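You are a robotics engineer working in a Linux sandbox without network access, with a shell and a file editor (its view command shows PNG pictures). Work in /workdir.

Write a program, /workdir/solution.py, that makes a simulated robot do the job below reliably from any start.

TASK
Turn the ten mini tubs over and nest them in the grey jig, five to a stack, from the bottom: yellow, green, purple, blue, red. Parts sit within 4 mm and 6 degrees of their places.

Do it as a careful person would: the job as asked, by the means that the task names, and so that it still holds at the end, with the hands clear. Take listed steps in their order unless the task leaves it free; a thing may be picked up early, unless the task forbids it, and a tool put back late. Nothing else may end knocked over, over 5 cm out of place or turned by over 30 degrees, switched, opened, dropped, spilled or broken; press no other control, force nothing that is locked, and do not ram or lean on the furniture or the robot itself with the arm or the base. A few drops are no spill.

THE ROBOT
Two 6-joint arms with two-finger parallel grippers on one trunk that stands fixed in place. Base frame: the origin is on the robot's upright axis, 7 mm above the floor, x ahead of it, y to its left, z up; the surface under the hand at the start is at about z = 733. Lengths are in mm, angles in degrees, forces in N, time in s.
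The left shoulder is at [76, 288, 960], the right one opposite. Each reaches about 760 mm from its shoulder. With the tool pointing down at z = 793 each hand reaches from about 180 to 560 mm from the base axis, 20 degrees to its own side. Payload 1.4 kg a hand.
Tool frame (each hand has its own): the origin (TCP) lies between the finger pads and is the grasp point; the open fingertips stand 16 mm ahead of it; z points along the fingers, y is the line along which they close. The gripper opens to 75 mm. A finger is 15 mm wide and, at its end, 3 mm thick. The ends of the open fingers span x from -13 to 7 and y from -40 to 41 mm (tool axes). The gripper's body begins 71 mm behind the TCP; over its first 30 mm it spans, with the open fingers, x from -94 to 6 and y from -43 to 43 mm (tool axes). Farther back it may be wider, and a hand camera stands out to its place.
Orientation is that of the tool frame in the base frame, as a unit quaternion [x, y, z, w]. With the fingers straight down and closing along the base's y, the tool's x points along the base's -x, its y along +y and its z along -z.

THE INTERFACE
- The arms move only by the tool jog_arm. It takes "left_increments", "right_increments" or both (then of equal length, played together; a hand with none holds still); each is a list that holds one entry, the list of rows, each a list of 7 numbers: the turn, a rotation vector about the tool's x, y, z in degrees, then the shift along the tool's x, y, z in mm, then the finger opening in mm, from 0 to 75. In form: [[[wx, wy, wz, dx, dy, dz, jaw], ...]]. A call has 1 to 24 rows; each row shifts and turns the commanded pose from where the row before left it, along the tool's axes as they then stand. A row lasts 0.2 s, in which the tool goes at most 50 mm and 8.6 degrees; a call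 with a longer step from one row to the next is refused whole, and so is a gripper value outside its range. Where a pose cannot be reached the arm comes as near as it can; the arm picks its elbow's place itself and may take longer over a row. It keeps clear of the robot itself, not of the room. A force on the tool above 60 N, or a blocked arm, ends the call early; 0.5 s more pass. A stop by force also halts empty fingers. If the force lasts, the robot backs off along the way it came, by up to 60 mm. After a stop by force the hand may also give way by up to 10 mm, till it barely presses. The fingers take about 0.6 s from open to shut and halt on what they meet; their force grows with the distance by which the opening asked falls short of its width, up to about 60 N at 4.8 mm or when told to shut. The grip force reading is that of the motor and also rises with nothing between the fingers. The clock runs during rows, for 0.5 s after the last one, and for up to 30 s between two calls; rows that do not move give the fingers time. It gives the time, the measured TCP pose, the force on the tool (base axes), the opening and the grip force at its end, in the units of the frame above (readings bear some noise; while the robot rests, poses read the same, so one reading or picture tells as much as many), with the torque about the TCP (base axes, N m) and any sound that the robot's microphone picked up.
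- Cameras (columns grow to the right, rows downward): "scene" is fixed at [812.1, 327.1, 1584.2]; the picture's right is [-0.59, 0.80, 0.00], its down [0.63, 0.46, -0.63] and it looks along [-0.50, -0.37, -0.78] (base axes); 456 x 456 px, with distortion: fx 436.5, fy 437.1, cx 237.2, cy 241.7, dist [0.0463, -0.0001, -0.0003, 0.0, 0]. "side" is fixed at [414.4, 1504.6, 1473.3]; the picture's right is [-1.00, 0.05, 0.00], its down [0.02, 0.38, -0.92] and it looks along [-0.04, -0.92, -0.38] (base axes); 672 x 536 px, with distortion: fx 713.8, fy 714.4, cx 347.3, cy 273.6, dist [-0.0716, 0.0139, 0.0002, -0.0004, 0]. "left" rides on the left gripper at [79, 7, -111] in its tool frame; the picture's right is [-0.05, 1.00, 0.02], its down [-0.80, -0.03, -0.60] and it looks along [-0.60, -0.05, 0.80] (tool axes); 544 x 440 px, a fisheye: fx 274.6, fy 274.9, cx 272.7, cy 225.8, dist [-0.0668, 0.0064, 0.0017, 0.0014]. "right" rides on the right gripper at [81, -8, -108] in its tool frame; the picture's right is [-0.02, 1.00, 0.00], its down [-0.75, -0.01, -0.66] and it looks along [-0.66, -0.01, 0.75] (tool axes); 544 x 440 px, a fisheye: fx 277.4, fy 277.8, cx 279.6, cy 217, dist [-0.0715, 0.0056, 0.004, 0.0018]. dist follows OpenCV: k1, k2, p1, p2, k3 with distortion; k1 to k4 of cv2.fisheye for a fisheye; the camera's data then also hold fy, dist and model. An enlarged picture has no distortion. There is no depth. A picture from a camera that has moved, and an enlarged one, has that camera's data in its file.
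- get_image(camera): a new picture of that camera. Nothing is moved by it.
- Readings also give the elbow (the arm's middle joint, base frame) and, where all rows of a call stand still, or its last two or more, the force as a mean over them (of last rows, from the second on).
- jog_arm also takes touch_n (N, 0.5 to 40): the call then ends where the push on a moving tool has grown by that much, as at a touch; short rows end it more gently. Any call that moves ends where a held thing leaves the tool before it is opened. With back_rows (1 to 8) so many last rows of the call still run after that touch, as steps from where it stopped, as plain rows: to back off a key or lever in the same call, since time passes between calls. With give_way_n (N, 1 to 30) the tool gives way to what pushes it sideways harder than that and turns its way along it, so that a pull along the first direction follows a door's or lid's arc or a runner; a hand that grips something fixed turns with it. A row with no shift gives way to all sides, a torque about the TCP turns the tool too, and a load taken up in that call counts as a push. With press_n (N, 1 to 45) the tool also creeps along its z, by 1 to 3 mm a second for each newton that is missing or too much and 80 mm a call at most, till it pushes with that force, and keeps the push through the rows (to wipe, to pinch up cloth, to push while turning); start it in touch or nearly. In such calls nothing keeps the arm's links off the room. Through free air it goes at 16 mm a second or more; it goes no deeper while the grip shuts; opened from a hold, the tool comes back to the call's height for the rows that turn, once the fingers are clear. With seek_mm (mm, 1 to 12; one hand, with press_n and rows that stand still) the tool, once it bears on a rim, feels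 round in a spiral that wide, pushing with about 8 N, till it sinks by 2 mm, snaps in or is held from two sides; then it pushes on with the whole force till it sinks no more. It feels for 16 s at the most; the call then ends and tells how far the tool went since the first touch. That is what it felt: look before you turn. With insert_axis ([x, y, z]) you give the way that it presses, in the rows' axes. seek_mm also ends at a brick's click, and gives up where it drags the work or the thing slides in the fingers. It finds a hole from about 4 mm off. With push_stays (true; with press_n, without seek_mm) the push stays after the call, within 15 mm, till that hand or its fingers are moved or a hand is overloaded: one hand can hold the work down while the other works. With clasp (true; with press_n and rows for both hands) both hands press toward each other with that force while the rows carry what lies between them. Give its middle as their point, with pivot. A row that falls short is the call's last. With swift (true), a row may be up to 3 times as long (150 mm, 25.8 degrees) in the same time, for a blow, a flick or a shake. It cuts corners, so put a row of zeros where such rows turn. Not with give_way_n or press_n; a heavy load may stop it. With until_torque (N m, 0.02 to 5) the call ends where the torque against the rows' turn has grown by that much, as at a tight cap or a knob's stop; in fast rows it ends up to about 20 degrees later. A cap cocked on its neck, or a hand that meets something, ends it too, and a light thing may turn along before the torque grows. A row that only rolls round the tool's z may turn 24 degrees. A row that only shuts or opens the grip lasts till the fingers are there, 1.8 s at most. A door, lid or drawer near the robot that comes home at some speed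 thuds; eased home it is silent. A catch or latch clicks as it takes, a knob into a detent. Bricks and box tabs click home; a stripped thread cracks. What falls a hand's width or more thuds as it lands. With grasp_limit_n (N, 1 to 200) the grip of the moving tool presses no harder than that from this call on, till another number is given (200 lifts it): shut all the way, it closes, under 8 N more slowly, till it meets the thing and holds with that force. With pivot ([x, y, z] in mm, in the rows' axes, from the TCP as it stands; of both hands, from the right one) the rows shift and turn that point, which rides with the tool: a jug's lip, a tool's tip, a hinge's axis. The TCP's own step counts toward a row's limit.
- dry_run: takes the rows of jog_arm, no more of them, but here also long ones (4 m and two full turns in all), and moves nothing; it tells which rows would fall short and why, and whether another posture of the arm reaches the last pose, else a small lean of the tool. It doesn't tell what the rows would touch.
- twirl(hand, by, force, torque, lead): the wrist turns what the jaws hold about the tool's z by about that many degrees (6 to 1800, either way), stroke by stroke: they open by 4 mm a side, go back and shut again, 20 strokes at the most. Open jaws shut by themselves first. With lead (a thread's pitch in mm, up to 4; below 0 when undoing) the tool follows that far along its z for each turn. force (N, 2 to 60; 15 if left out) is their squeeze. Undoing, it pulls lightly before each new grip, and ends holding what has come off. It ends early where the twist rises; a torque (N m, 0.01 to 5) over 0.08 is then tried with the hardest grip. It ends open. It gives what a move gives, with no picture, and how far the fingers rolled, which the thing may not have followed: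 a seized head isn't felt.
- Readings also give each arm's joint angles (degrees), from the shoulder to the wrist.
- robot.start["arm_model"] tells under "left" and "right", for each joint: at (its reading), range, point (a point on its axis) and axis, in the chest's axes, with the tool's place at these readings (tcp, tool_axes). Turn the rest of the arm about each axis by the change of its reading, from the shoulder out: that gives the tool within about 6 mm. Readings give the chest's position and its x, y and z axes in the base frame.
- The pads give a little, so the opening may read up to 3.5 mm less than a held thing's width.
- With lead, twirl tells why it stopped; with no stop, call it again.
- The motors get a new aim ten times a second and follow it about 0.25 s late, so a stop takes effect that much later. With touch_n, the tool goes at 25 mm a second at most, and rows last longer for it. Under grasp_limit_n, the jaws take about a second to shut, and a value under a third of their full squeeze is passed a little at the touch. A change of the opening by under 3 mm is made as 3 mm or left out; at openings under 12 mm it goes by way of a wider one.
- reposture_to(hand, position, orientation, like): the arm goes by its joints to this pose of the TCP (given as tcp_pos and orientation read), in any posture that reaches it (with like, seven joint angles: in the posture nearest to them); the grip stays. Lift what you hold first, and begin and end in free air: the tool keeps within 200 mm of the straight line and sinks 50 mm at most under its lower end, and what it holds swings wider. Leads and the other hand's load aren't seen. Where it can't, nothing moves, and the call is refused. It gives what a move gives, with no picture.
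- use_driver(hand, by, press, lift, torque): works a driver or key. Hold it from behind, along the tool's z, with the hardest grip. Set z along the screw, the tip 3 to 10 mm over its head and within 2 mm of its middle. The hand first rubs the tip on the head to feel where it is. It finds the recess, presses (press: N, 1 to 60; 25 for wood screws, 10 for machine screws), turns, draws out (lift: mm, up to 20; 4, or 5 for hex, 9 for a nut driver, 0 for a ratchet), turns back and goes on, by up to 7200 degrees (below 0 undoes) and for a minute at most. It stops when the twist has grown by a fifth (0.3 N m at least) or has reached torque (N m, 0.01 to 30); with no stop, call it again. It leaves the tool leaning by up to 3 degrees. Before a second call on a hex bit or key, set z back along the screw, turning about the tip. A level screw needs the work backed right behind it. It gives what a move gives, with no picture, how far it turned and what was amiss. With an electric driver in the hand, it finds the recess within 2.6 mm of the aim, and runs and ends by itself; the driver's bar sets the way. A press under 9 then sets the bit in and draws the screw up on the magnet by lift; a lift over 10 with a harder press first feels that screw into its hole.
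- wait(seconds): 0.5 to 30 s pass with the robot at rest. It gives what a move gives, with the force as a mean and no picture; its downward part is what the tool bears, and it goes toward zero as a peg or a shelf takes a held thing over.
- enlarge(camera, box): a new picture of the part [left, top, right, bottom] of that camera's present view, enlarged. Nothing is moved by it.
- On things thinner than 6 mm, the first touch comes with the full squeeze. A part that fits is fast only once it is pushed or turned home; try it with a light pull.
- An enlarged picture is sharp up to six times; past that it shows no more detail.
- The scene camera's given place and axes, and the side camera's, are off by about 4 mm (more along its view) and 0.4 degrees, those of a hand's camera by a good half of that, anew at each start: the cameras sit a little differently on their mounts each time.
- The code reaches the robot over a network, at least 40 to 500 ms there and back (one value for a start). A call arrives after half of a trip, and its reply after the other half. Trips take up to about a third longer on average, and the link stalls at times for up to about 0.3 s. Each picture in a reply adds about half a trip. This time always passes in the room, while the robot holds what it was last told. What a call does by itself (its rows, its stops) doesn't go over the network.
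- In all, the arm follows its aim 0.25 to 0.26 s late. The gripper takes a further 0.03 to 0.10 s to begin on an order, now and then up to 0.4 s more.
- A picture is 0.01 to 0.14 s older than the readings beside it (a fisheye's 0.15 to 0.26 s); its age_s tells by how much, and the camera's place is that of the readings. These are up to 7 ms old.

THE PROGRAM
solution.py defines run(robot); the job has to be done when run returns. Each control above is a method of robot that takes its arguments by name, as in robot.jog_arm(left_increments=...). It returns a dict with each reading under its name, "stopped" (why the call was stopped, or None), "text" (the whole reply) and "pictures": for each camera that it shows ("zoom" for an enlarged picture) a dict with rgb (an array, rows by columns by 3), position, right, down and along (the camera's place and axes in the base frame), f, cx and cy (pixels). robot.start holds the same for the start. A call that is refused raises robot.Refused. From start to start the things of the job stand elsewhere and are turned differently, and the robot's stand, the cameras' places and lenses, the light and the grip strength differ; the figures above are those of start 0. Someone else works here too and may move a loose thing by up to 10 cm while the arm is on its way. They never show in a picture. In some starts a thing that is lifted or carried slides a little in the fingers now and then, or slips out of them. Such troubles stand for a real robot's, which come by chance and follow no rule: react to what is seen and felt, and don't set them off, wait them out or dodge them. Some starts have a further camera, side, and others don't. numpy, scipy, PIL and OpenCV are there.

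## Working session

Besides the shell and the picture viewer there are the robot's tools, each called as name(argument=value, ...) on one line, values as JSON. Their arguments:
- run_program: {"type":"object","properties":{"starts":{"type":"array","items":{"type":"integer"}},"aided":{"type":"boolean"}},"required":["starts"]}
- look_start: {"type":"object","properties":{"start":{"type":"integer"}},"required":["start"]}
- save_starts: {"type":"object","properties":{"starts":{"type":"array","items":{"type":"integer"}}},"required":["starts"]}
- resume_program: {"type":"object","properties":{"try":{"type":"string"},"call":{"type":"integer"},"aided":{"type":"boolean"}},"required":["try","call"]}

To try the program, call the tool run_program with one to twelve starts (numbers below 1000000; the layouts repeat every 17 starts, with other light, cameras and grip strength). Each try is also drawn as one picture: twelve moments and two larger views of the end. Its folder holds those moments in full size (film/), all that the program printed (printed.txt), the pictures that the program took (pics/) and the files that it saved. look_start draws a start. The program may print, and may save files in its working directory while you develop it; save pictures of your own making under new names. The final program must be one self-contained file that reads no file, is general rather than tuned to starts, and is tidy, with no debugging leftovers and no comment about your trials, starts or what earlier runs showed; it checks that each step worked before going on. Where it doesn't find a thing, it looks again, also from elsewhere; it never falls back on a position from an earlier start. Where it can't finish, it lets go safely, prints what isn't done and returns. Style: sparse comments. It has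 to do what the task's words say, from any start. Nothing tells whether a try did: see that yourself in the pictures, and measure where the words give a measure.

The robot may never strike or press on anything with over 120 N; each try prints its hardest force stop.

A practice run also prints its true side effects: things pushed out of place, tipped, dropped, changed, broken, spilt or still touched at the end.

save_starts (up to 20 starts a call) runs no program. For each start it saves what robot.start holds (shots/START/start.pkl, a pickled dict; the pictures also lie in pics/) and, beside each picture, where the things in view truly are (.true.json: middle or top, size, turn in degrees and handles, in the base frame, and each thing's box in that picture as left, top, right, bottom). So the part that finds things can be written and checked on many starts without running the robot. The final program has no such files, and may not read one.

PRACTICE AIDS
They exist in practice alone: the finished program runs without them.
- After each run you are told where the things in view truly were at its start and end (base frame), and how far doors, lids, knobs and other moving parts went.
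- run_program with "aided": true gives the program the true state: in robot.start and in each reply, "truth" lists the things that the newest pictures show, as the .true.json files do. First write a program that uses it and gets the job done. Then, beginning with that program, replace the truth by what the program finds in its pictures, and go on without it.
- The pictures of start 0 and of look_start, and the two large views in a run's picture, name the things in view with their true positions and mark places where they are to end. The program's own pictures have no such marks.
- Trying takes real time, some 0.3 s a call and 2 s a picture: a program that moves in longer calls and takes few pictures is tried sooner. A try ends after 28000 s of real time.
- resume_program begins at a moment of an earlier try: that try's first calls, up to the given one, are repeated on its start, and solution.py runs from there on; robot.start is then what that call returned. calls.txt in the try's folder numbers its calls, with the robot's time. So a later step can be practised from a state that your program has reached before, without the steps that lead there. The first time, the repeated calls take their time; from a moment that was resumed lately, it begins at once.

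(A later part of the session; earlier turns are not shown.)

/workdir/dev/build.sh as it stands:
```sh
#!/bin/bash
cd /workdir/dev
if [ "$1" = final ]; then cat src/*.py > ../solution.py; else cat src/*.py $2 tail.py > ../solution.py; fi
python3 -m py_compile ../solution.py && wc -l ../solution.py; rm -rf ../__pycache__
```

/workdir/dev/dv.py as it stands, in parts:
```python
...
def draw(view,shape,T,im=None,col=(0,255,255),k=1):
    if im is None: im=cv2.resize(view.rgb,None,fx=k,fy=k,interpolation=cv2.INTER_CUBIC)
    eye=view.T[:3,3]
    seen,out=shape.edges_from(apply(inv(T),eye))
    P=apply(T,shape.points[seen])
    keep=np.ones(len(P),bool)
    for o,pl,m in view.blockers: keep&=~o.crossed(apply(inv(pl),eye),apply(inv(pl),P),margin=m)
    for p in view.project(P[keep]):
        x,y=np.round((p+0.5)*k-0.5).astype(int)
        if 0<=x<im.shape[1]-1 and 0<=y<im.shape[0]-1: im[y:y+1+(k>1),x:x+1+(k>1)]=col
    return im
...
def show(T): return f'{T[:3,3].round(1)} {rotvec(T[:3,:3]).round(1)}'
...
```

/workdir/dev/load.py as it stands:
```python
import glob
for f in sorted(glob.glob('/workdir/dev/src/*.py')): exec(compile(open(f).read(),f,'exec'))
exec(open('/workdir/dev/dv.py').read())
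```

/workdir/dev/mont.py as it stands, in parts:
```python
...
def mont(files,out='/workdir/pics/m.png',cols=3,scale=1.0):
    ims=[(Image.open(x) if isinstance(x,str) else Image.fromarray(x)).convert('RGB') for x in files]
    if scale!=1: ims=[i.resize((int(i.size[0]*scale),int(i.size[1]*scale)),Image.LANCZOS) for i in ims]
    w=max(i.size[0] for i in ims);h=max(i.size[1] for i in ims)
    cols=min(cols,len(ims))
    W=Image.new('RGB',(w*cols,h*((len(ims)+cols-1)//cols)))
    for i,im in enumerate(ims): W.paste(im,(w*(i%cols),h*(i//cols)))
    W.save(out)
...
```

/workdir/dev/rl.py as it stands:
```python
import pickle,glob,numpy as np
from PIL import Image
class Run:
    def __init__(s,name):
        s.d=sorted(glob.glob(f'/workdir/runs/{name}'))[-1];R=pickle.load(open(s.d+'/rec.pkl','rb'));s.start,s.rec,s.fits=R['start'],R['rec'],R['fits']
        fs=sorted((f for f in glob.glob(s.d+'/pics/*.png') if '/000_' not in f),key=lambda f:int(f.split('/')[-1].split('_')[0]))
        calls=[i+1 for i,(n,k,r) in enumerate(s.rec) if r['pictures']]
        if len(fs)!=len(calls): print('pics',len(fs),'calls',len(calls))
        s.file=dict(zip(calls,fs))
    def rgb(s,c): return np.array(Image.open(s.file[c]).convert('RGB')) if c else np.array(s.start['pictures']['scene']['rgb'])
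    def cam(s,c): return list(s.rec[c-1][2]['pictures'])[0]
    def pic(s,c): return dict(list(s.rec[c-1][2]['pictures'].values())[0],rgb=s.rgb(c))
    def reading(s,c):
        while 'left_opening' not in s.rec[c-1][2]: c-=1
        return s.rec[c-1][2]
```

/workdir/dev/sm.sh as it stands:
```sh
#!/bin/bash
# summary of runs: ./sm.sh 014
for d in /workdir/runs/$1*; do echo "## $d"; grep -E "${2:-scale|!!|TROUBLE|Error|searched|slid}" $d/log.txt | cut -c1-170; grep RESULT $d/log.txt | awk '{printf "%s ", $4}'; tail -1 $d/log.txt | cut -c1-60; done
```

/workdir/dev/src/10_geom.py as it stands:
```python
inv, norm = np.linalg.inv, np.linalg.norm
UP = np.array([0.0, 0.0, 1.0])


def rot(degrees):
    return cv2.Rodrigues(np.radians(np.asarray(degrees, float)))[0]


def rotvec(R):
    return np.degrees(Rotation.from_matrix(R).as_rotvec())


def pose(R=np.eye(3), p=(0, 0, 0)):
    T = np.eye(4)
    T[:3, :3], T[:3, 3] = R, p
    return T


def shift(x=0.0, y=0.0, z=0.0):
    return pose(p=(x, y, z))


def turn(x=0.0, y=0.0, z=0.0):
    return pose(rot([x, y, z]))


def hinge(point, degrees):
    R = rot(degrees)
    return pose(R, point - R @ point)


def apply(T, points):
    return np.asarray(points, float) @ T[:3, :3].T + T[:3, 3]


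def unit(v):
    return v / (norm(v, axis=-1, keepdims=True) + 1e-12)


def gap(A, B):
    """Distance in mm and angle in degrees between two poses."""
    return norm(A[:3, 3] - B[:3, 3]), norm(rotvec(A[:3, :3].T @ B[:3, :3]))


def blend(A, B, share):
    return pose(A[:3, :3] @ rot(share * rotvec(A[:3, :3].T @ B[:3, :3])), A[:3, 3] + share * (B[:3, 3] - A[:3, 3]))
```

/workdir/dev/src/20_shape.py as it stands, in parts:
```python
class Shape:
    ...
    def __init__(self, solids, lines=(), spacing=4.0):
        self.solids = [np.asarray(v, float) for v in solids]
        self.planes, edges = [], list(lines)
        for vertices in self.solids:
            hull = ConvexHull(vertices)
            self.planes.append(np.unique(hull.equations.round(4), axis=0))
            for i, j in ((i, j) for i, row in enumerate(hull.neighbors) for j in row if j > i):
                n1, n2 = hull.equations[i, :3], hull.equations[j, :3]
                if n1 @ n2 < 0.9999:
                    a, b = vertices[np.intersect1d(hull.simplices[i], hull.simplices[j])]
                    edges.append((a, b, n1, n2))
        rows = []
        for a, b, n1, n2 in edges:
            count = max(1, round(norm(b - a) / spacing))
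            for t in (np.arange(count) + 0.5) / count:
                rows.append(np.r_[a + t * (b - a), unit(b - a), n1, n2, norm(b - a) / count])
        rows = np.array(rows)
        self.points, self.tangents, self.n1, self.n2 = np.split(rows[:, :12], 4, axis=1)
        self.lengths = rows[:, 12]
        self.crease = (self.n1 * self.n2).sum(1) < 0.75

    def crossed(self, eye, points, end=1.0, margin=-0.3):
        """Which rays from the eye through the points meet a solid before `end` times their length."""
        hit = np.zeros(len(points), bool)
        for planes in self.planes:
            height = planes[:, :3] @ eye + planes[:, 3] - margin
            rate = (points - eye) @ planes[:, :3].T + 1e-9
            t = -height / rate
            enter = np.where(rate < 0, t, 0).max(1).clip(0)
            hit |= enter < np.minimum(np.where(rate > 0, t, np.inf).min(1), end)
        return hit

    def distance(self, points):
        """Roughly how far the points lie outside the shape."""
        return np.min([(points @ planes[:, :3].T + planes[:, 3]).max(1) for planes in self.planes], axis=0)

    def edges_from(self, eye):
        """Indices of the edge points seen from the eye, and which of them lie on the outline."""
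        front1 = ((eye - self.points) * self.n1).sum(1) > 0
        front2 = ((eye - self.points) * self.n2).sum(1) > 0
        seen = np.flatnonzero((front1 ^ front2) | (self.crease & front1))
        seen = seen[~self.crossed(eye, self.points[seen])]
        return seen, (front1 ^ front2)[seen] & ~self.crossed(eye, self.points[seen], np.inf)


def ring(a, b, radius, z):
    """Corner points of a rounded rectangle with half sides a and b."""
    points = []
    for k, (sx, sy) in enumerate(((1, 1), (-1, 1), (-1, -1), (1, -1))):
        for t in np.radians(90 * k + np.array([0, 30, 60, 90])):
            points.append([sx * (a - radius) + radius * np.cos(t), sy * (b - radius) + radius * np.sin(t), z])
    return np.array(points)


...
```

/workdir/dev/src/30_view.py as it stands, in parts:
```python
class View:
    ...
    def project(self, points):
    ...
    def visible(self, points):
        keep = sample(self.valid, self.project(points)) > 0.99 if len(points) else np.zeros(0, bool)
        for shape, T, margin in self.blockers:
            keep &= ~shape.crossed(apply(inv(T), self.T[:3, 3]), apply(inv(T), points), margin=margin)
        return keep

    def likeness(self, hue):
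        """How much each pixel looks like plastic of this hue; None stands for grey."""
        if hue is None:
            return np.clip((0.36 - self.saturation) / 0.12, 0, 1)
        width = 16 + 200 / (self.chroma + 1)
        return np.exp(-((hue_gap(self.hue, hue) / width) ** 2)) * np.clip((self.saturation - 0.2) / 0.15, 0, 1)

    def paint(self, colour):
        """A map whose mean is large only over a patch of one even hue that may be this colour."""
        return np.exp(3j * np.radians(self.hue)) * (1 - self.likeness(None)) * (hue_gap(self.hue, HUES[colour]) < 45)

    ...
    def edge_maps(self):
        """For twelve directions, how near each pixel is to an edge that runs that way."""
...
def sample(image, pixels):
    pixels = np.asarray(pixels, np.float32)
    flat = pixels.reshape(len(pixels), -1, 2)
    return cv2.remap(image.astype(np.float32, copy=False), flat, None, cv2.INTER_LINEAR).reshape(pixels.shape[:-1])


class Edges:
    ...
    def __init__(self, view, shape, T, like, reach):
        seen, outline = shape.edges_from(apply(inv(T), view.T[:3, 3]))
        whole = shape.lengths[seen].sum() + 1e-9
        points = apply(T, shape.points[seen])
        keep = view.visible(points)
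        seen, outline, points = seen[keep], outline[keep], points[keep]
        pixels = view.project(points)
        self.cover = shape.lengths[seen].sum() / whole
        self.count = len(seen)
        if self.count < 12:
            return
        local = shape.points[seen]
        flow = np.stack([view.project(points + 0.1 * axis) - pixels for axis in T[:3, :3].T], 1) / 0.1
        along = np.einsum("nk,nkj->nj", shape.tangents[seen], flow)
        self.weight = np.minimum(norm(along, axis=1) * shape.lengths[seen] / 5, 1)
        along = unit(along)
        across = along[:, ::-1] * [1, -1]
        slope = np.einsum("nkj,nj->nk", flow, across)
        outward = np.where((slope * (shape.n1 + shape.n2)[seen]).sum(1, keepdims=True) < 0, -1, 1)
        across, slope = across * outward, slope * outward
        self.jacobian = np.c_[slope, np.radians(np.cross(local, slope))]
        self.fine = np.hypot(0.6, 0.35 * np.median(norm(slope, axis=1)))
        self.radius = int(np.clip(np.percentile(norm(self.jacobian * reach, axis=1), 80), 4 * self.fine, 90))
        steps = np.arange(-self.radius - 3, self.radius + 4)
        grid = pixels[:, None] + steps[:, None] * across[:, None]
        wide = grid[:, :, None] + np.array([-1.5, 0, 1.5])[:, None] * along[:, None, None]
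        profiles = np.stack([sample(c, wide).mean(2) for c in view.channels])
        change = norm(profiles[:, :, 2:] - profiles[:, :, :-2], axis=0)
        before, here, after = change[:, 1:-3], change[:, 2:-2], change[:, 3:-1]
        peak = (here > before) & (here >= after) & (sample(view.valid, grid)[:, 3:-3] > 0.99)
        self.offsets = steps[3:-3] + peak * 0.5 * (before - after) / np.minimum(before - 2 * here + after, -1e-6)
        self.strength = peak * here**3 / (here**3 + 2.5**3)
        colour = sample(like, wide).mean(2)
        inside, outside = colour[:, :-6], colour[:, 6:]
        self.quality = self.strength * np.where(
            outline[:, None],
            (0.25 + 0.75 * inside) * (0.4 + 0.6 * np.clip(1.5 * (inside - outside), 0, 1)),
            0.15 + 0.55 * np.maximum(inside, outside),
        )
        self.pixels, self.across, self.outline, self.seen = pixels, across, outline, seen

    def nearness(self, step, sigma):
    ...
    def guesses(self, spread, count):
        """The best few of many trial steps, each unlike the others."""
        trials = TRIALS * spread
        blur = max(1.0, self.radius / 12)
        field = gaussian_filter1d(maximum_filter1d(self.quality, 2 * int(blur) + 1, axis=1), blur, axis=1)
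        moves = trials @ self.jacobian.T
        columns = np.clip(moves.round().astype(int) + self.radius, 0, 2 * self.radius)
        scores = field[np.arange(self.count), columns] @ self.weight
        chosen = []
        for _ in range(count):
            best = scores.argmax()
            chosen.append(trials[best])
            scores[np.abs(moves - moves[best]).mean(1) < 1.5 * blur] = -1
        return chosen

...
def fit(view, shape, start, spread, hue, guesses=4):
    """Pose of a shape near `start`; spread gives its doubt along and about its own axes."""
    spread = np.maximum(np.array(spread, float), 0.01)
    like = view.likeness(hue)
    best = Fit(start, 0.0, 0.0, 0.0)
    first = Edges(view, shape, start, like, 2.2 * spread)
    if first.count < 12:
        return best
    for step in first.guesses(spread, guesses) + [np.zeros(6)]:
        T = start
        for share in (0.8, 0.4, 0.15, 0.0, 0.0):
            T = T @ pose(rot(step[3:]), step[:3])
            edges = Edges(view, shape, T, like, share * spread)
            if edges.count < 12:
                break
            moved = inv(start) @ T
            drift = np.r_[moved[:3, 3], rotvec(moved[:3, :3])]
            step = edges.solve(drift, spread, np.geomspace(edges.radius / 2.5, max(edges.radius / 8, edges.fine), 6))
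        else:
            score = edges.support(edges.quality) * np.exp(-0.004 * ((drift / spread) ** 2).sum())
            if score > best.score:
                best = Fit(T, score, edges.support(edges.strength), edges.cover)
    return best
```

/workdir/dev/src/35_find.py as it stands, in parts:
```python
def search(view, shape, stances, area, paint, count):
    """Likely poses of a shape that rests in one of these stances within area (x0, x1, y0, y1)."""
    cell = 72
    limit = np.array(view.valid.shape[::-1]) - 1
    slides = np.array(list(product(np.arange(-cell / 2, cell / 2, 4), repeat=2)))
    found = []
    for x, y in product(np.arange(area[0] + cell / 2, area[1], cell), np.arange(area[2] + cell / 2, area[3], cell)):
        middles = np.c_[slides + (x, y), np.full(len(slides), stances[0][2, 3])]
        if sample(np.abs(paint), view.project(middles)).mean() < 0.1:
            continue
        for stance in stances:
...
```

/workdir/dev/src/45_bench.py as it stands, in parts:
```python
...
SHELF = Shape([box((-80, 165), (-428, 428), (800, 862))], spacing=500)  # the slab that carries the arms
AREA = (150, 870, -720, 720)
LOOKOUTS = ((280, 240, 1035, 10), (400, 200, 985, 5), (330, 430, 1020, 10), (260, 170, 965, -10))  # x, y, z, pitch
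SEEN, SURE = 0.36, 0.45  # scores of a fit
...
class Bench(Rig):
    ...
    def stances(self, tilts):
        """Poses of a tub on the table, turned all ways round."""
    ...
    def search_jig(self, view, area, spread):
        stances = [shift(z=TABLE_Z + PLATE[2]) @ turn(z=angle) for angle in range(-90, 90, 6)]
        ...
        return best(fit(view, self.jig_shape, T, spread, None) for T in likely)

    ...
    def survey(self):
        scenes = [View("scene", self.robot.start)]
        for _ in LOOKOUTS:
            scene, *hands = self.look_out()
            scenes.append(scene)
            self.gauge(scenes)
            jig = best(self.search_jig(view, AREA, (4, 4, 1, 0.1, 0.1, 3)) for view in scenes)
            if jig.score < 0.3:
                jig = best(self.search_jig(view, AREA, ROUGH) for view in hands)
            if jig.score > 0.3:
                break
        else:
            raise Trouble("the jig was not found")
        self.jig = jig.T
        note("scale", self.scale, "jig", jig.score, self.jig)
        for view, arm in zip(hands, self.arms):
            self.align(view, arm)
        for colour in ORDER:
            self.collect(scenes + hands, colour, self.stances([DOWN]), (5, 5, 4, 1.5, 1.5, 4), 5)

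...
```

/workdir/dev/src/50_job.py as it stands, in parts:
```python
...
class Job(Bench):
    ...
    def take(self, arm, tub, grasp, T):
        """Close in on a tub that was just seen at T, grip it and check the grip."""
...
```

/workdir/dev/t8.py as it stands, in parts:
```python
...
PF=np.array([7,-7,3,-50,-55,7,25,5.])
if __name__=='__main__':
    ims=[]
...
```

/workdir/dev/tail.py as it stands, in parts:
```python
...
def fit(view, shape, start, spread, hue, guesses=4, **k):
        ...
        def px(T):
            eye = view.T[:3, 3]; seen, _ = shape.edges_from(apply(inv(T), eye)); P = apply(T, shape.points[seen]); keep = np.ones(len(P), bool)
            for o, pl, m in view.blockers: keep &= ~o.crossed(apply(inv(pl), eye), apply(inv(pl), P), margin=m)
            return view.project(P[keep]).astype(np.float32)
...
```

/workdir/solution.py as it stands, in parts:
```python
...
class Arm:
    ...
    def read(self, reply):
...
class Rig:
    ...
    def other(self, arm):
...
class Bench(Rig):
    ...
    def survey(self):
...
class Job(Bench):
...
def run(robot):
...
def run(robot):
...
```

run_program(starts=[0,2,3,5,8,14])

```text
start 0: the program ran to its end; ended at 43 s after 8 calls; force stops 0; side effects: none; picture: runs/015_start0/film.png
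truly, at the start (base frame, mm): 
truly, at the end (base frame, mm): 
Traceback (most recent call last):
  File "solution.py", line 1125, in run
    try: _run(_Spy(robot))
         ~~~~^^^^^^^^^^^^^
  File "solution.py", line 1076, in run
    job.work()
    ~~~~~~~~^^
  File "solution.py", line 1063, in work
    self.deliver(min(tubs, key=lambda tub: gap(tub.T, self.jig)[0]))
    ~~~~~~~~~~~~^^^^^^^^^^^^^^^^^^^^^^^^^^^^^^^^^^^^^^^^^^^^^^^^^^^^
  File "solution.py", line 1040, in deliver
    arm, grasp, T, view = self.approach(tub)
                          ~~~~~~~~~~~~~^^^^^
  File "solution.py", line 874, in approach
    T = alike(found.T, tub.T)
        ^^^^^
NameError: name 'alike' is not defined. Did you mean: 'slice'?

start 2: the program ran to its end; ended at 43 s after 8 calls; force stops 0; side effects: none; picture: runs/015_start2/film.png
truly, at the start (base frame, mm): 
truly, at the end (base frame, mm): 
Traceback (most recent call last):
  File "solution.py", line 1125, in run
    try: _run(_Spy(robot))
         ~~~~^^^^^^^^^^^^^
  File "solution.py", line 1076, in run
    job.work()
    ~~~~~~~~^^
  File "solution.py", line 1063, in work
    self.deliver(min(tubs, key=lambda tub: gap(tub.T, self.jig)[0]))
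    ~~~~~~~~~~~~^^^^^^^^^^^^^^^^^^^^^^^^^^^^^^^^^^^^^^^^^^^^^^^^^^^^
  File "solution.py", line 1040, in deliver
    arm, grasp, T, view = self.approach(tub)
                          ~~~~~~~~~~~~~^^^^^
  File "solution.py", line 874, in approach
    T = alike(found.T, tub.T)
        ^^^^^
NameError: name 'alike' is not defined. Did you mean: 'slice'?

start 3: the program ran to its end; ended at 42 s after 8 calls; force stops 0; side effects: none; picture: runs/015_start3/film.png
truly, at the start (base frame, mm): 
truly, at the end (base frame, mm): 
Traceback (most recent call last):
  File "solution.py", line 1125, in run
    try: _run(_Spy(robot))
         ~~~~^^^^^^^^^^^^^
  File "solution.py", line 1076, in run
    job.work()
    ~~~~~~~~^^
  File "solution.py", line 1063, in work
    self.deliver(min(tubs, key=lambda tub: gap(tub.T, self.jig)[0]))
    ~~~~~~~~~~~~^^^^^^^^^^^^^^^^^^^^^^^^^^^^^^^^^^^^^^^^^^^^^^^^^^^^
  File "solution.py", line 1040, in deliver
    arm, grasp, T, view = self.approach(tub)
                          ~~~~~~~~~~~~~^^^^^
  File "solution.py", line 874, in approach
    T = alike(found.T, tub.T)
        ^^^^^
NameError: name 'alike' is not defined. Did you mean: 'slice'?

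start 5: the program ran to its end; ended at 44 s after 8 calls; force stops 0; side effects: none; picture: runs/015_start5/film.png
truly, at the start (base frame, mm): 
truly, at the end (base frame, mm): 
Traceback (most recent call last):
  File "solution.py", line 1125, in run
    try: _run(_Spy(robot))
         ~~~~^^^^^^^^^^^^^
  File "solution.py", line 1076, in run
    job.work()
    ~~~~~~~~^^
  File "solution.py", line 1063, in work
    self.deliver(min(tubs, key=lambda tub: gap(tub.T, self.jig)[0]))
    ~~~~~~~~~~~~^^^^^^^^^^^^^^^^^^^^^^^^^^^^^^^^^^^^^^^^^^^^^^^^^^^^
  File "solution.py", line 1040, in deliver
    arm, grasp, T, view = self.approach(tub)
                          ~~~~~~~~~~~~~^^^^^
  File "solution.py", line 874, in approach
    T = alike(found.T, tub.T)
        ^^^^^
NameError: name 'alike' is not defined. Did you mean: 'slice'?

start 8: the program ran to its end; ended at 45 s after 8 calls; force stops 0; side effects: none; picture: runs/015_start8/film.png
truly, at the start (base frame, mm): 
truly, at the end (base frame, mm): 
Traceback (most recent call last):
  File "solution.py", line 1125, in run
    try: _run(_Spy(robot))
         ~~~~^^^^^^^^^^^^^
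  File "solution.py", line 1076, in run
    job.work()
    ~~~~~~~~^^
  File "solution.py", line 1063, in work
    self.deliver(min(tubs, key=lambda tub: gap(tub.T, self.jig)[0]))
    ~~~~~~~~~~~~^^^^^^^^^^^^^^^^^^^^^^^^^^^^^^^^^^^^^^^^^^^^^^^^^^^^
  File "solution.py", line 1040, in deliver
    arm, grasp, T, view = self.approach(tub)
                          ~~~~~~~~~~~~~^^^^^
  File "solution.py", line 874, in approach
    T = alike(found.T, tub.T)
        ^^^^^
NameError: name 'alike' is not defined. Did you mean: 'slice'?

start 14: the program ran to its end; ended at 42 s after 8 calls; force stops 0; side effects: none; picture: runs/015_start14/film.png
truly, at the start (base frame, mm): 
truly, at the end (base frame, mm): 
Traceback (most recent call last):
  File "solution.py", line 1125, in run
    try: _run(_Spy(robot))
         ~~~~^^^^^^^^^^^^^
  File "solution.py", line 1076, in run
    job.work()
    ~~~~~~~~^^
  File "solution.py", line 1063, in work
    self.deliver(min(tubs, key=lambda tub: gap(tub.T, self.jig)[0]))
    ~~~~~~~~~~~~^^^^^^^^^^^^^^^^^^^^^^^^^^^^^^^^^^^^^^^^^^^^^^^^^^^^
  File "solution.py", line 1040, in deliver
    arm, grasp, T, view = self.approach(tub)
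                          ~~~~~~~~~~~~~^^^^^
  File "solution.py", line 874, in approach
    T = alike(found.T, tub.T)
        ^^^^^
NameError: name 'alike' is not defined. Did you mean: 'slice'?
```

```bash
cd /workdir/dev; ./sm.sh 015
```

```text
## /workdir/runs/015_start0
  5 t5 scale 1.001 jig 0.506 [406.0 -80.0 739.7][0.0 -0.0 -7.3]
NameError: name 'alike' is not defined. Did you mean: 'slice'?

## /workdir/runs/015_start14
  5 t6 scale 0.939 jig 0.522 [462.2 -82.6 741.1][0.0 -0.0 -13.8]
NameError: name 'alike' is not defined. Did you mean: 'slice'?

## /workdir/runs/015_start2
  5 t5 scale 0.979 jig 0.503 [574.5 -113.0 739.9][0.0 0.0 -12.2]
NameError: name 'alike' is not defined. Did you mean: 'slice'?

## /workdir/runs/015_start3
  5 t5 scale 1.007 jig 0.512 [553.5 20.8 740.6][0.0 -0.0 -0.2]
NameError: name 'alike' is not defined. Did you mean: 'slice'?

## /workdir/runs/015_start5
  5 t5 scale 1.071 jig 0.385 [505.9 62.3 740.0][0.0 0.0 10.7]
NameError: name 'alike' is not defined. Did you mean: 'slice'?

## /workdir/runs/015_start8
  5 t6 scale 0.967 jig 0.496 [450.2 14.8 741.4][-0.0 0.0 0.2]
NameError: name 'alike' is not defined. Did you mean: 'slice'?
```

```bash
cd /workdir/dev; cat >> src/10_geom.py <<'E'


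def alike(T, other):
    """A tub looks the same after a half turn; of its two poses, the one nearer to the other."""
    return T if T[:3, 0] @ other[:3, 0] > 0 else T @ turn(z=180)
E
cat > chk.py <<'E'
import ast,builtins,sys
src=open('/workdir/solution.py').read();t=ast.parse(src)
d=set(dir(builtins));u={};attrs=set();used=set()
for n in ast.walk(t):
    if isinstance(n,(ast.FunctionDef,ast.ClassDef)): d.add(n.name);attrs.add(n.name)
    elif isinstance(n,ast.arg): d.add(n.arg)
    elif isinstance(n,ast.alias): d.add((n.asname or n.name).split('.')[0])
    elif isinstance(n,ast.ExceptHandler) and n.name: d.add(n.name)
    elif isinstance(n,ast.Name): (d.add(n.id) if not isinstance(n.ctx,ast.Load) else u.setdefault(n.id,n.lineno))
    elif isinstance(n,ast.Attribute):
        if isinstance(n.ctx,ast.Store): attrs.add(n.attr)
        else: used.add(n.attr)
bad={k:v for k,v in u.items() if k not in d}
for n in ast.walk(t):
    if isinstance(n,ast.Attribute) and isinstance(n.value,ast.Name) and n.value.id in('self','arm','job','view','tub','giver','taker') and n.attr not in attrs: bad[n.attr]=n.lineno
if bad: print('UNDEFINED',bad)
print('unused',[k for k in (d|attrs)-set(dir(builtins))-set(u)-used if not k.startswith('_')])
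E
echo 'python3 chk.py' >> build.sh; ./build.sh; for s in 0 8 14; do head -21 ../runs/015_start$s/log.txt | grep -v "fit " | cut -c8-90; done
cat > t15.py <<'E'
exec(open('load.py').read())
from rl import Run
import cProfile,pstats
def note(*a): print(*[show(x) if getattr(x,'shape',0)==(4,4) else (round(x,3) if isinstance(x,float) else x) for x in a])
def replay(name,first=1):
    R=Run(name);calls=iter(c for c in sorted(R.file) if c>=first)
    class Rb:
        start=R.start
        def get_image(camera):
            c=next(calls);assert R.cam(c)==camera,(c,camera);return {'pictures':{camera:R.pic(c)}}
    j=Job(Rb);j.follow=lambda *a,**k:None
    return R,j
if __name__=='__main__':
    note=lambda *a:None
    R,j=replay('015_start8');cProfile.run('j.survey()','/tmp/p');pstats.Stats('/tmp/p').sort_stats('cumtime').print_stats(22)
    mont([Run(f'015_start{s}').rgb(c) for s in (0,8,14) for c in (3,4,5)],cols=3)
E
python3 t15.py | tail -28 | cut -c1-130
```

```text
1135 ../solution.py
unused []
scale 1.001 jig 0.506 [406.0 -80.0 739.7][0.0 -0.0 -7.3]
skew left [4.8 2.4 -7.8][-0.5 1.0 3.4]
scale 0.967 jig 0.496 [450.2 14.8 741.4][-0.0 0.0 0.2]
skew left [-20.4 -3.5 -3.4][2.4 3.9 -6.3]
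scale 0.939 jig 0.522 [462.2 -82.6 741.1][0.0 -0.0 -13.8]
skew left [1.7 9.2 -3.9][2.6 2.9 0.6]
   Ordered by: cumulative time
   List reduced from 683 to 22 due to restriction <22>

   ncalls  tottime  percall  cumtime  percall filename:lineno(function)
     11/1    0.000    0.000   67.961   67.961 {built-in method builtins.exec}
        1    0.002    0.002   67.961   67.961 <string>:1(<module>)
        1    0.000    0.000   67.960   67.960 /workdir/dev/src/45_bench.py:146(survey)
       34   11.708    0.344   50.368    1.481 /workdir/dev/src/35_find.py:3(search)
        5    0.002    0.000   32.516    6.503 /workdir/dev/src/45_bench.py:166(collect)
       20    0.005    0.000   25.998    1.300 /workdir/dev/src/45_bench.py:102(sightings)
6366/4716    0.004    0.000   23.500    0.005 {built-in method builtins.max}
    90/77    0.000    0.000   23.498    0.305 /workdir/dev/src/45_bench.py:15(best)
        4    0.002    0.000   23.434    5.858 /workdir/dev/src/45_bench.py:107(search_jig)
  1085770   21.152    0.000   21.152    0.000 {method 'reduce' of 'numpy.ufunc' objects}
        3    0.000    0.000   19.583    6.528 /workdir/dev/src/45_bench.py:152(<genexpr>)
      457    0.146    0.000   16.947    0.037 /workdir/dev/src/30_view.py:167(fit)
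    33365    1.518    0.000   16.577    0.000 /workdir/dev/src/20_shape.py:42(edges_from)
    72196    6.289    0.000   14.626    0.000 /workdir/dev/src/20_shape.py:27(crossed)
      374    0.007    0.000   14.277    0.038 /workdir/dev/src/45_bench.py:69(match)
    97255    0.062    0.000   12.686    0.000 {method 'mean' of 'numpy.ndarray' objects}
     5867    1.978    0.000   11.623    0.002 /workdir/dev/src/30_view.py:89(__init__)
        1    0.002    0.002   11.091   11.091 /workdir/dev/src/45_bench.py:133(gauge)
    82494    0.641    0.000    7.370    0.000 /workdir/dev/src/35_find.py:23(<genexpr>)
   303945    0.123    0.000    6.493    0.000 {method 'clip' of 'numpy.ndarray' objects}
```

View /workdir/pics/m.png

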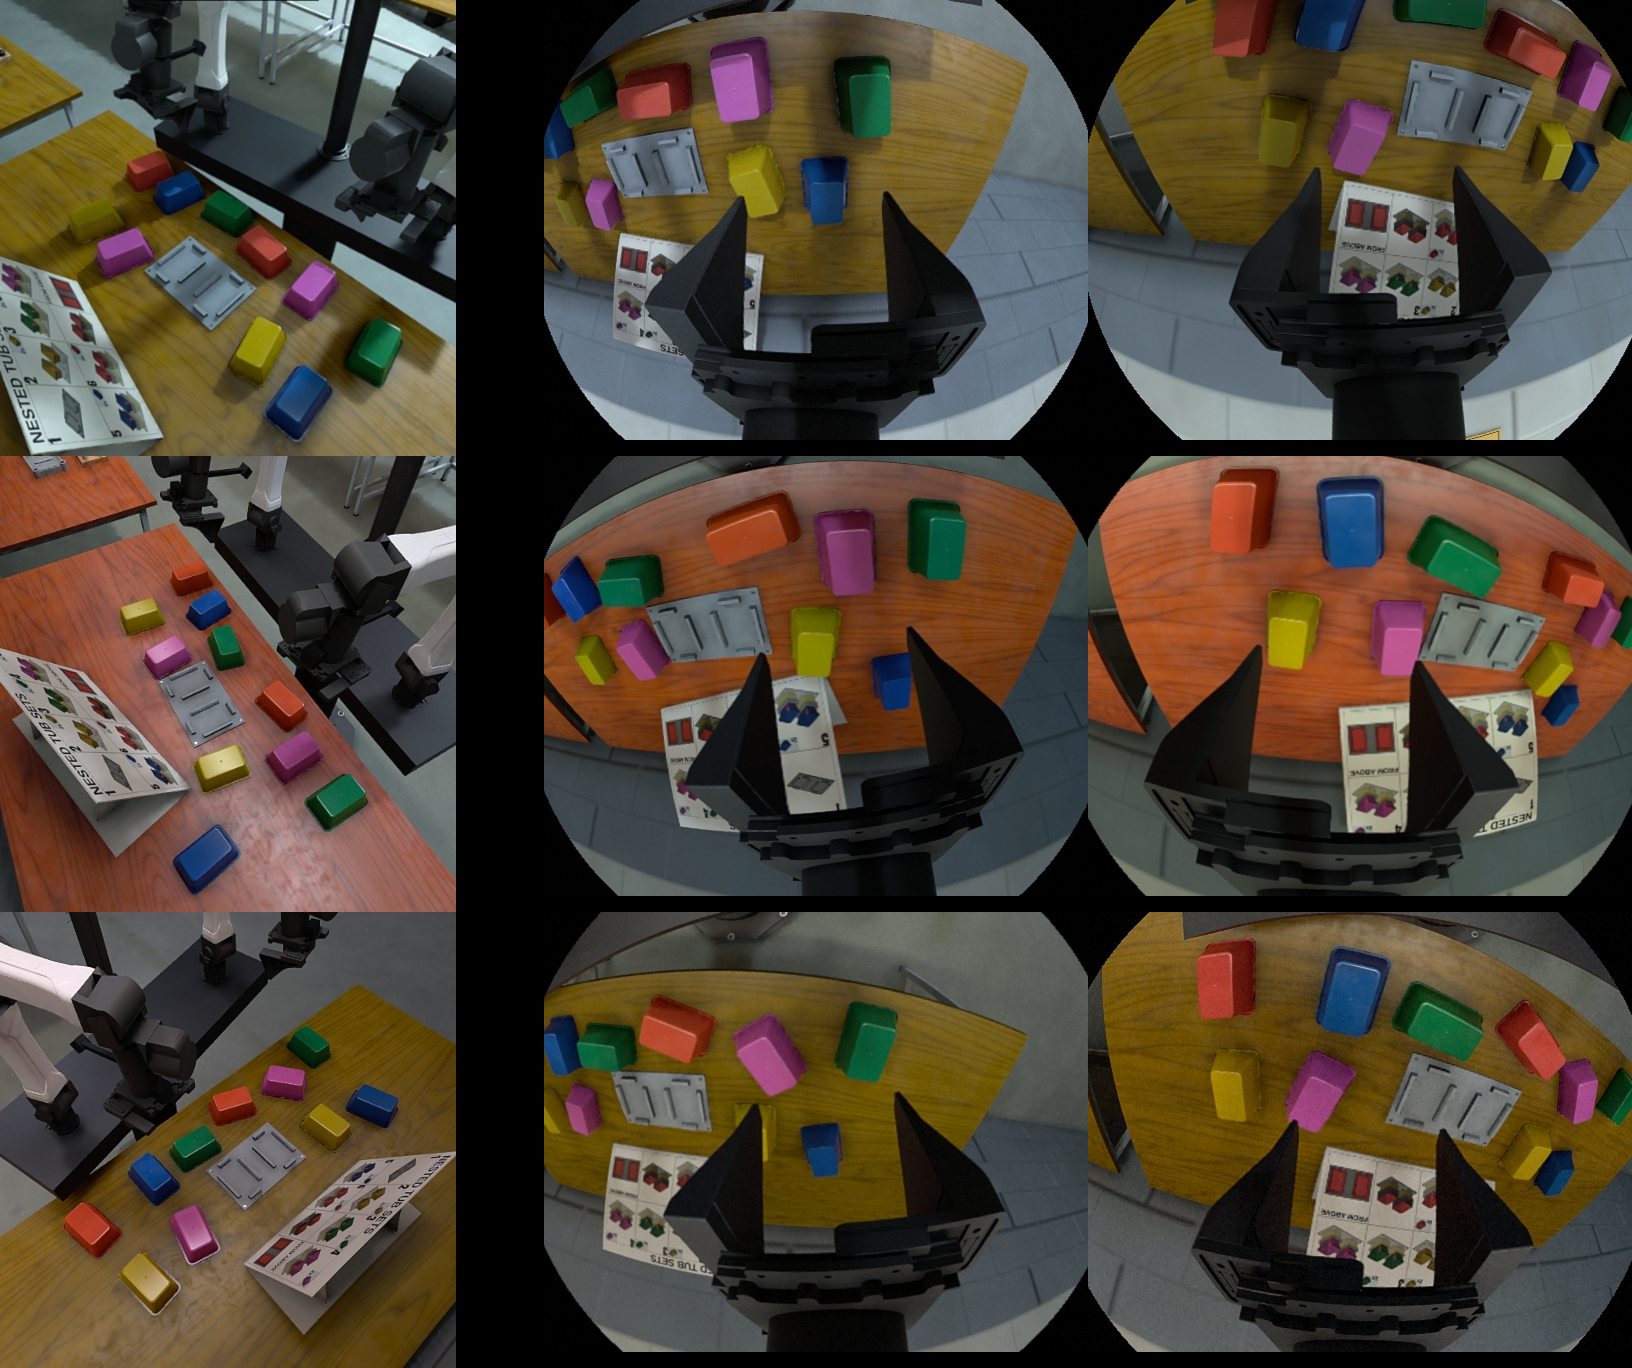

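```bash
cd /workdir/dev; python3 - <<'E'
s=open('src/20_shape.py').read()
a=s.index("        hit = np.zeros(len(points), bool)");b=s.index("    def distance(")
s=s[:a]+'''        rate = self.planes[..., :3] @ (points - eye).T + 1e-9
        t = (margin - self.planes @ np.r_[eye, 1])[..., None] / rate
        enter = np.where(rate < 0, t, 0).max(1, initial=0)
        return (enter < np.where(rate > 0, t, end).min(1, initial=end)).any(0)

'''+s[b:]
s=s.replace("return np.min([(points @ planes[:, :3].T + planes[:, 3]).max(1) for planes in self.planes], axis=0)","return (self.planes[..., :3] @ points.T + self.planes[..., 3:]).max(1).min(0)")
s=s.replace("self.planes, edges = [], list(lines)","faces, edges = [], list(lines)").replace("self.planes.append(","faces.append(")
s=s.replace("        rows = []\n        for a, b, n1","        self.planes = np.array([np.resize(planes, (max(map(len, faces)), 4)) for planes in faces])\n        rows = []\n        for a, b, n1")
open('src/20_shape.py','w').write(s)
s=open('src/35_find.py').read()
a=s.index("    cell = 72");b=s.index("    chosen = []")
s=s[:a]+'''    cell, (height, width) = 72, paint.shape
    slides = np.array(list(product(np.arange(-cell / 2, cell / 2, 4), repeat=2)))

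    def indices(pixels):
        moved = np.tensordot(np.c_[np.ones(len(slides)), slides], pixels, 1)
        columns, rows = (moved + 0.5).astype(np.int32).transpose(1, 0, 2)
        return rows.clip(0, height - 1) * width + columns.clip(0, width - 1)

    found = []
    for x, y in product(np.arange(area[0] + cell / 2, area[1], cell), np.arange(area[2] + cell / 2, area[3], cell)):
        middles = np.c_[slides + (x, y), np.full(len(slides), stances[0][2, 3])]
        if sample(np.abs(paint), view.project(middles)).mean() < 0.1:
            continue
        for stance in stances:
            T = shift(x, y) @ stance
            seen = shape.edges_from(apply(inv(T), view.T[:3, 3]), 3)
            points = apply(T, shape.points[seen])
            pixels, *flow = view.project(points + np.eye(3, k=-1)[:, None])
            along = view.project(points + shape.tangents[seen] @ T[:3, :3].T) - pixels
            bins = np.round(np.degrees(np.arctan2(along[:, 1], along[:, 0])) / 15).astype(np.int32) % 12
            outline = np.array([pixels, *(flow - pixels)]).transpose(0, 2, 1)
            inner = 0.7 * outline[..., ::3] + 0.3 * outline.mean(2, keepdims=True)
            weight = norm(along, axis=1)
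            scores = view.edge_maps.take(bins * paint.size + indices(outline)) @ weight / weight.sum()
            scores *= np.abs(paint.take(indices(inner)).mean(1)) ** 3
            found.append((scores.max(), shift(*slides[scores.argmax()]) @ T))
'''+s[b:]
open('src/35_find.py','w').write(s)
s=open('src/20_shape.py').read()
a=s.index("    def edges_from(");b=s.index("def ring(")
s=s[:a]+'''    def facing(self, eye):
        """For each edge point, how many of its two faces are turned to the eye."""
        return sum(np.einsum("nk,nk->n", eye - self.points, normals) > 0 for normals in (self.n1, self.n2))

    def edges_from(self, eye, stride=1):
        """Indices of the edge points that show from the eye."""
        faces = self.facing(eye)
        seen = np.flatnonzero((faces == 1) | (self.crease & (faces == 2)))[::stride]
        return seen[~self.crossed(eye, self.points[seen])]


'''+s[b:]
open('src/20_shape.py','w').write(s)
s=open('src/30_view.py').read()
a=s.index("        seen, outline = shape.edges_from");b=s.index("        self.cover =")
s=s[:a]+'''        eye = apply(inv(T), view.T[:3, 3])
        seen = shape.edges_from(eye)
        whole = shape.lengths[seen].sum() + 1e-9
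        seen = seen[view.visible(apply(T, shape.points[seen]))]
'''+s[b:]
s=s.replace('''        local = shape.points[seen]
''','''        local = shape.points[seen]
        outline = (shape.facing(eye)[seen] == 1) & ~shape.crossed(eye, local, np.inf)
        points = apply(T, local)
        pixels = view.project(points)
''')
s=s.replace("        self.pixels, self.across, self.outline, self.seen = pixels, across, outline, seen\n","")
s=s.replace('''        wide = grid[:, :, None] + np.array([-1.5, 0, 1.5])[:, None] * along[:, None, None]
        profiles = np.stack([sample(c, wide).mean(2) for c in view.channels])
''','''        wide = [(grid + offset * along[:, None]).astype(np.float32) for offset in (-1.5, 0, 1.5)]
        profiles = np.stack([sum(sample(image, line) for line in wide) / 3 for image in [like, *view.channels]])
''').replace("norm(profiles[:, :, 2:] - profiles[:, :, :-2], axis=0)","norm(profiles[1:, :, 2:] - profiles[1:, :, :-2], axis=0)")
s=s.replace('''        colour = sample(like, wide).mean(2)
        inside, outside = colour[:, :-6], colour[:, 6:]
''','''        inside, outside = profiles[0, :, :-6], profiles[0, :, 6:]
''')
s=s.replace("like = view.likeness(hue)","like = view.likeness(hue).astype(np.float32)")
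open('src/30_view.py','w').write(s)
s=open('src/45_bench.py').read()
s=s.replace("self.search_jig(view, AREA,","self.search_jig(view, MIDDLE,").replace("AREA = (150, 870, -720, 720)\n","AREA = (150, 870, -720, 720)  # what either hand may reach\nMIDDLE = (250, 700, -290, 290)  # what both may reach\n")
open('src/45_bench.py','w').write(s)
for f in ('tail.py','dv.py'):
    s=open(f).read().replace("seen, _ = shape","seen = shape").replace("seen,out=shape","seen=shape");open(f,'w').write(s)
E
cat > t16.py <<'E'
from t15 import *
import t15
for name in sys.argv[1:]:
    R,j=replay(name);o=[]
    t15.note=lambda *a:o.append(' '.join(str(x) for x in ([a[1][0],round(a[2],2),a[4][0]] if a[0]=='   ' else [show(x) if getattr(x,'shape',0)==(4,4) else (round(x,3) if isinstance(x,float) else x) for x in a])))
    t=time.time();j.survey();print(name,round(time.time()-t),' | '.join(o))
E
export OMP_NUM_THREADS=1; (python3 t16.py 015_start{0,2,3} & python3 t16.py 015_start{5,8,14}; wait); ./build.sh
```

```text
015_start0 23 scale 1.001 jig 0.505 [405.9 -80.1 739.6] [ 0.  -0.  -7.3] | skew left [ 4.9  2.4 -8.1] [-0.5  1.   3.4] | skew right [  1.    1.6 -16.2] [-1.3 -1.   0.2] | y 0.95 T | y 0.61 T | y 0.36 r | g 0.87 T | g 0.78 T | p 1.07 T | p 1.01 T | b 0.83 T | b 0.81 T | r 1.06 T | r 0.71 T
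015_start2 22 scale 0.991 jig 0.439 [ 575.1 -114.1  739.1] [  0.1   0.  -12.3] | skew left [ 1.2 -2.5 -8.6] [ 1.1  1.1 -1.3] | skew right [ 7.4 -6.4 -7.3] [-3.  -0.8 -0. ] | y 0.94 T | y 0.85 T | y 0.26 r | g 0.97 T | g 0.96 T | p 1.12 T | p 1.02 T | b 1.04 T | b 0.83 T | r 1.14 T | r 0.79 T
015_start3 22 scale 1.007 jig 0.509 [553.4  20.7 740.7] [ 0.  -0.  -0.2] | skew left [-8.5 -1.8 -2.2] [-0.1  1.7 -0.5] | skew right [ -6.6   3.5 -15.5] [ 0.5  0.1 -7.7] | y 1.06 T | y 0.9 T | g 1.09 T | g 0.88 T | p 1.04 T | p 0.91 T | b 0.94 T | b 0.88 T | r 1.11 T | r 0.87 T | r 0.42 r
015_start5 23 scale 1.072 jig 0.384 [506.   62.1 739.9] [ 0.   0.  10.7] | skew left [-7.5 -0.1 -2.4] [-0.3 -0.5 -0.6] | skew right [-21.6   3.8  -6.4] [3.7 0.3 3.1] | y 0.96 T | y 0.73 T | g 1.0 T | g 0.9 T | p 1.04 T | p 0.62 T | b 0.92 T | b 0.89 T | r 1.11 T | r 0.86 T | r 0.45 r
015_start8 24 scale 0.964 jig 0.48 [450.3  15.  741.6] [-0.   0.   0.2] | skew left [-20.6  -3.4  -2.2] [ 2.5  3.8 -6.3] | skew right [ -8.3 -14.7  -3.7] [-2.3 -1.1 -0.1] | y 0.98 T | y 0.96 T | g 0.96 T | g 0.73 T | p 1.02 T | p 0.97 T | b 1.06 T | b 0.93 T | r 0.77 T | r 0.67 T | r 0.32 r
015_start14 25 scale 0.939 jig 0.521 [462.2 -82.6 741.1] [  0.   -0.  -13.8] | skew left [ 1.9  9.1 -4.1] [2.6 2.9 0.6] | skew right [ 9.4  7.6 -4.1] [ 2.4 -1.9  1.6] | y 0.68 T | y 0.68 T | y 0.48 r | g 1.03 T | g 0.96 T | p 1.12 T | p 0.99 T | b 1.01 T | b 1.0 T | r 1.13 T | r 0.96 T
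1137 ../solution.py
unused []
```

run_program(starts=[0,2,3,5,8,14])

```text
start 0: the program ran to its end; ended at 366 s after 172 calls; force stops 0; side effects: none; picture: runs/016_start0/film.png
truly, at the start (base frame, mm): 
truly, at the end (base frame, mm): 
Not done: 8 of the ten tubs are not nested (a move fell short).

start 2: the program ran to its end; ended at 568 s after 218 calls; force stops 0; side effects: none; picture: runs/016_start2/film.png
truly, at the start (base frame, mm): 
truly, at the end (base frame, mm): 
Not done: 10 of the ten tubs are not nested (a yellow tub is not where it was expected).

start 3: the program ran to its end; ended at 449 s after 212 calls; force stops 0; side effects: none; picture: runs/016_start3/film.png
truly, at the start (base frame, mm): 
truly, at the end (base frame, mm): 
Not done: 10 of the ten tubs are not nested (a yellow tub is not where it was expected).

start 5: the program ran to its end; ended at 711 s after 331 calls; force stops 0; side effects: none; picture: runs/016_start5/film.png
truly, at the start (base frame, mm): 
truly, at the end (base frame, mm): 
Not done: 3 of the ten tubs are not nested (a blue tub was not found).

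start 8: the program ran to its end; ended at 572 s after 213 calls; force stops 0; side effects: none; picture: runs/016_start8/film.png
truly, at the start (base frame, mm): 
truly, at the end (base frame, mm): 
Not done: 10 of the ten tubs are not nested (a yellow tub is not where it was expected).

start 14: the program ran to its end; ended at 458 s after 185 calls; force stops 0; side effects: none; picture: runs/016_start14/film.png
truly, at the start (base frame, mm): 
truly, at the end (base frame, mm): 
Not done: 9 of the ten tubs are not nested (a yellow tub cannot be set in the jig as it is held).
```

```bash
cd /workdir/dev; ./sm.sh 016
```

```text
## /workdir/runs/016_start0
  5 t5 scale 1.001 jig 0.505 [405.9 -80.1 739.6][0.0 -0.0 -7.3]
 32 t90 slid [4.7 1.1 5.0][1.8 1.9 0.7]
 54 t129 slid [-7.0 -0.3 4.8][0.3 0.3 0.8]
 68 t162 slid [-1.4 -0.6 -3.9][-4.3 -0.3 0.6]
 82 t189 !! jog_arm ["right hand out of reach, approached as far as the arm can: row 3 (row 3: the arm would meet the robot's body; short by 7.0 mm and 0.0 degrees)"]
 84 t191 TROUBLE a move fell short
 96 t216 !! jog_arm ["right hand out of reach, approached as far as the arm can: row 3 (row 3: the arm would meet the robot's body; short by 14.0 mm and 1.0 degrees)"]
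 98 t218 TROUBLE a move fell short
110 t242 !! jog_arm ["right hand out of reach, approached as far as the arm can: row 3 (row 3: the arm would meet the robot's body; short by 9.0 mm and 1.0 degrees)"]
112 t244 TROUBLE a move fell short
124 t272 !! jog_arm ["right hand out of reach, approached as far as the arm can: row 3 (row 3: the arm would meet the robot's body; short by 9.0 mm and 1.0 degrees)"]
125 t273 !! refused reposture_to it found no way there; nothing moved
125 t273 TROUBLE a move fell short
137 t302 !! jog_arm ["right hand out of reach, approached as far as the arm can: row 3 (row 3: the arm would meet the robot's body; short by 10.0 mm and 1.0 degrees)"]
139 t304 TROUBLE a move fell short
151 t329 !! jog_arm ["right hand out of reach, approached as far as the arm can: row 3 (row 3: the arm would meet the robot's body; short by 12.0 mm and 1.0 degrees)"]
153 t331 TROUBLE a move fell short
165 t355 !! jog_arm ["right hand out of reach, approached as far as the arm can: row 4 (row 4: the arm would meet the robot's body; short by 12.0 mm and 1.0 degrees)"]
167 t357 TROUBLE a move fell short
0 0 167 t357 TROUBLE a move fell short
## /workdir/runs/016_start14
  5 t6 scale 0.939 jig 0.521 [462.2 -82.6 741.1][0.0 -0.0 -13.8]
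 21 t59 slid [2.1 -0.0 1.7][-0.3 -4.4 -0.4]
 25 t67 TROUBLE a yellow tub is not where it was expected
 41 t116 searched 0.389 [428.3 109.8 783.1][13.7 61.5 -28.9]
 41 t116 TROUBLE a yellow tub is out of reach
 52 t150 searched 0.416 [348.4 224.4 762.6][71.0 11.2 13.7]
 55 t158 !! jog_arm ['the left forearm leant on something, up to 9 N']
 56 t159 !! jog_arm ['the left forearm leant on something, up to 6 N']
 58 t163 TROUBLE a yellow tub is not where it was expected
 69 t199 searched 0.508 [548.6 -87.9 786.9][63.5 47.5 67.6]
 69 t199 TROUBLE a yellow tub is out of reach
 80 t242 searched 0.403 [345.6 229.6 761.2][71.2 11.7 13.6]
 83 t249 !! jog_arm ['the left forearm leant on something, up to 10 N']
 85 t253 TROUBLE a yellow tub is not where it was expected
 87 t255 !! jog_arm ["left hand out of reach, approached as far as the arm can: row 1 (row 1: the arm would meet the robot's body; short by 11.0 mm and 2.0 degrees)"]
 87 t255 !! refused reposture_to it found no way there; nothing moved
 97 t290 searched 0.403 [347.0 225.0 762.0][71.7 6.7 7.1]
105 t306 TROUBLE a yellow tub is not where it was expected
107 t309 !! jog_arm ["left hand out of reach, approached as far as the arm can: row 3 (row 3: the arm would meet the robot's body; short by 9.0 mm and 0.0 degrees)"]
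118 t341 searched 0.362 [362.4 239.6 768.9][69.6 -22.1 -28.3]
164 t415 slid [-1.6 1.1 -0.5][2.4 -12.5 -0.3]
177 t441 TROUBLE a yellow tub cannot be set in the jig as it is held
0 177 t441 TROUBLE a yellow tub cannot be set in the jig as it
## /workdir/runs/016_start2
  5 t5 scale 0.991 jig 0.439 [575.1 -114.1 739.1][0.1 0.0 -12.3]
 16 t55 slid [-1.6 0.5 9.4][-0.2 10.3 -0.3]
 20 t64 TROUBLE a yellow tub is not where it was expected
 47 t129 slid [-0.1 0.7 15.8][-0.5 17.8 -0.7]
 52 t139 TROUBLE a yellow tub is not where it was expected
 78 t206 slid [0.2 0.8 14.6][-0.7 16.8 -0.9]
 83 t216 TROUBLE a yellow tub is not where it was expected
111 t293 slid [-0.0 0.6 15.0][-0.4 17.3 -0.9]
113 t298 TROUBLE a yellow tub is not where it was expected
140 t374 slid [-1.5 -0.2 8.5][0.0 9.7 0.2]
145 t384 TROUBLE a yellow tub is not where it was expected
172 t453 slid [-0.0 0.2 15.9][-0.3 17.9 -0.3]
177 t464 TROUBLE a yellow tub is not where it was expected
204 t532 slid [-0.5 0.1 16.8][-0.3 18.6 0.0]
209 t542 TROUBLE a yellow tub is not where it was expected
209 t542 TROUBLE a yellow tub is not where it was expected
## /workdir/runs/016_start3
  5 t5 scale 1.007 jig 0.509 [553.4 20.7 740.7][0.0 -0.0 -0.2]
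 20 t55 slid [-3.1 -0.1 2.1][0.1 -1.8 0.1]
 25 t64 TROUBLE a yellow tub is not where it was expected
 43 t105 TROUBLE something holds the left hand back
 66 t146 slid [-3.3 -0.1 1.9][0.2 -2.2 0.3]
 71 t154 TROUBLE a yellow tub is not where it was expected
104 t221 TROUBLE a yellow tub is not where it was expected
133 t280 slid [-3.1 0.1 1.9][0.3 -1.8 0.0]
137 t288 TROUBLE a yellow tub is not where it was expected
165 t347 slid [-3.0 -0.1 1.8][-0.1 -2.7 0.1]
169 t354 TROUBLE a yellow tub is not where it was expected
185 t393 searched 0.692 [619.0 269.5 767.7][4.8 179.0 -0.2]
203 t424 TROUBLE a yellow tub is not where it was expected
203 t424 TROUBLE a yellow tub is not where it was expected
## /workdir/runs/016_start5
  5 t5 scale 1.072 jig 0.384 [506.0 62.1 739.9][0.0 0.0 10.7]
 77 t168 slid [-6.8 -0.4 1.7][0.1 0.8 -0.2]
154 t331 slid [0.3 -1.7 2.4][4.3 -2.3 -0.5]
216 t468 slid [-2.2 0.1 3.0][-0.1 -1.5 -0.1]
304 t656 TROUBLE a blue tub did not sink into its seat
0 0 1 1 2 2 3 3 327 t700 skew right [-12.7 21.7 -17.6][5.4 -0.7 2.5]
## /workdir/runs/016_start8
  5 t6 scale 0.964 jig 0.48 [450.3 15.0 741.6][-0.0 0.0 0.2]
 19 t65 slid [-3.2 0.4 2.6][0.5 -0.9 0.2]
 24 t76 TROUBLE a yellow tub is not where it was expected
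 49 t140 slid [-3.0 -0.2 2.3][-0.1 -1.0 -0.1]
 53 t150 TROUBLE a yellow tub is not where it was expected
 81 t220 slid [-2.9 -0.3 8.7][-0.4 -1.4 0.4]
 85 t229 TROUBLE a yellow tub is not where it was expected
110 t297 slid [-3.1 -0.2 4.4][-0.9 -1.2 -0.4]
114 t307 TROUBLE a yellow tub is not where it was expected
144 t386 TROUBLE a yellow tub is not where it was expected
173 t461 TROUBLE a yellow tub is not where it was expected
199 t531 slid [-2.9 -0.2 5.4][-1.4 -1.2 -0.4]
204 t543 TROUBLE a yellow tub is not where it was expected
204 t543 TROUBLE a yellow tub is not where it was expected
```

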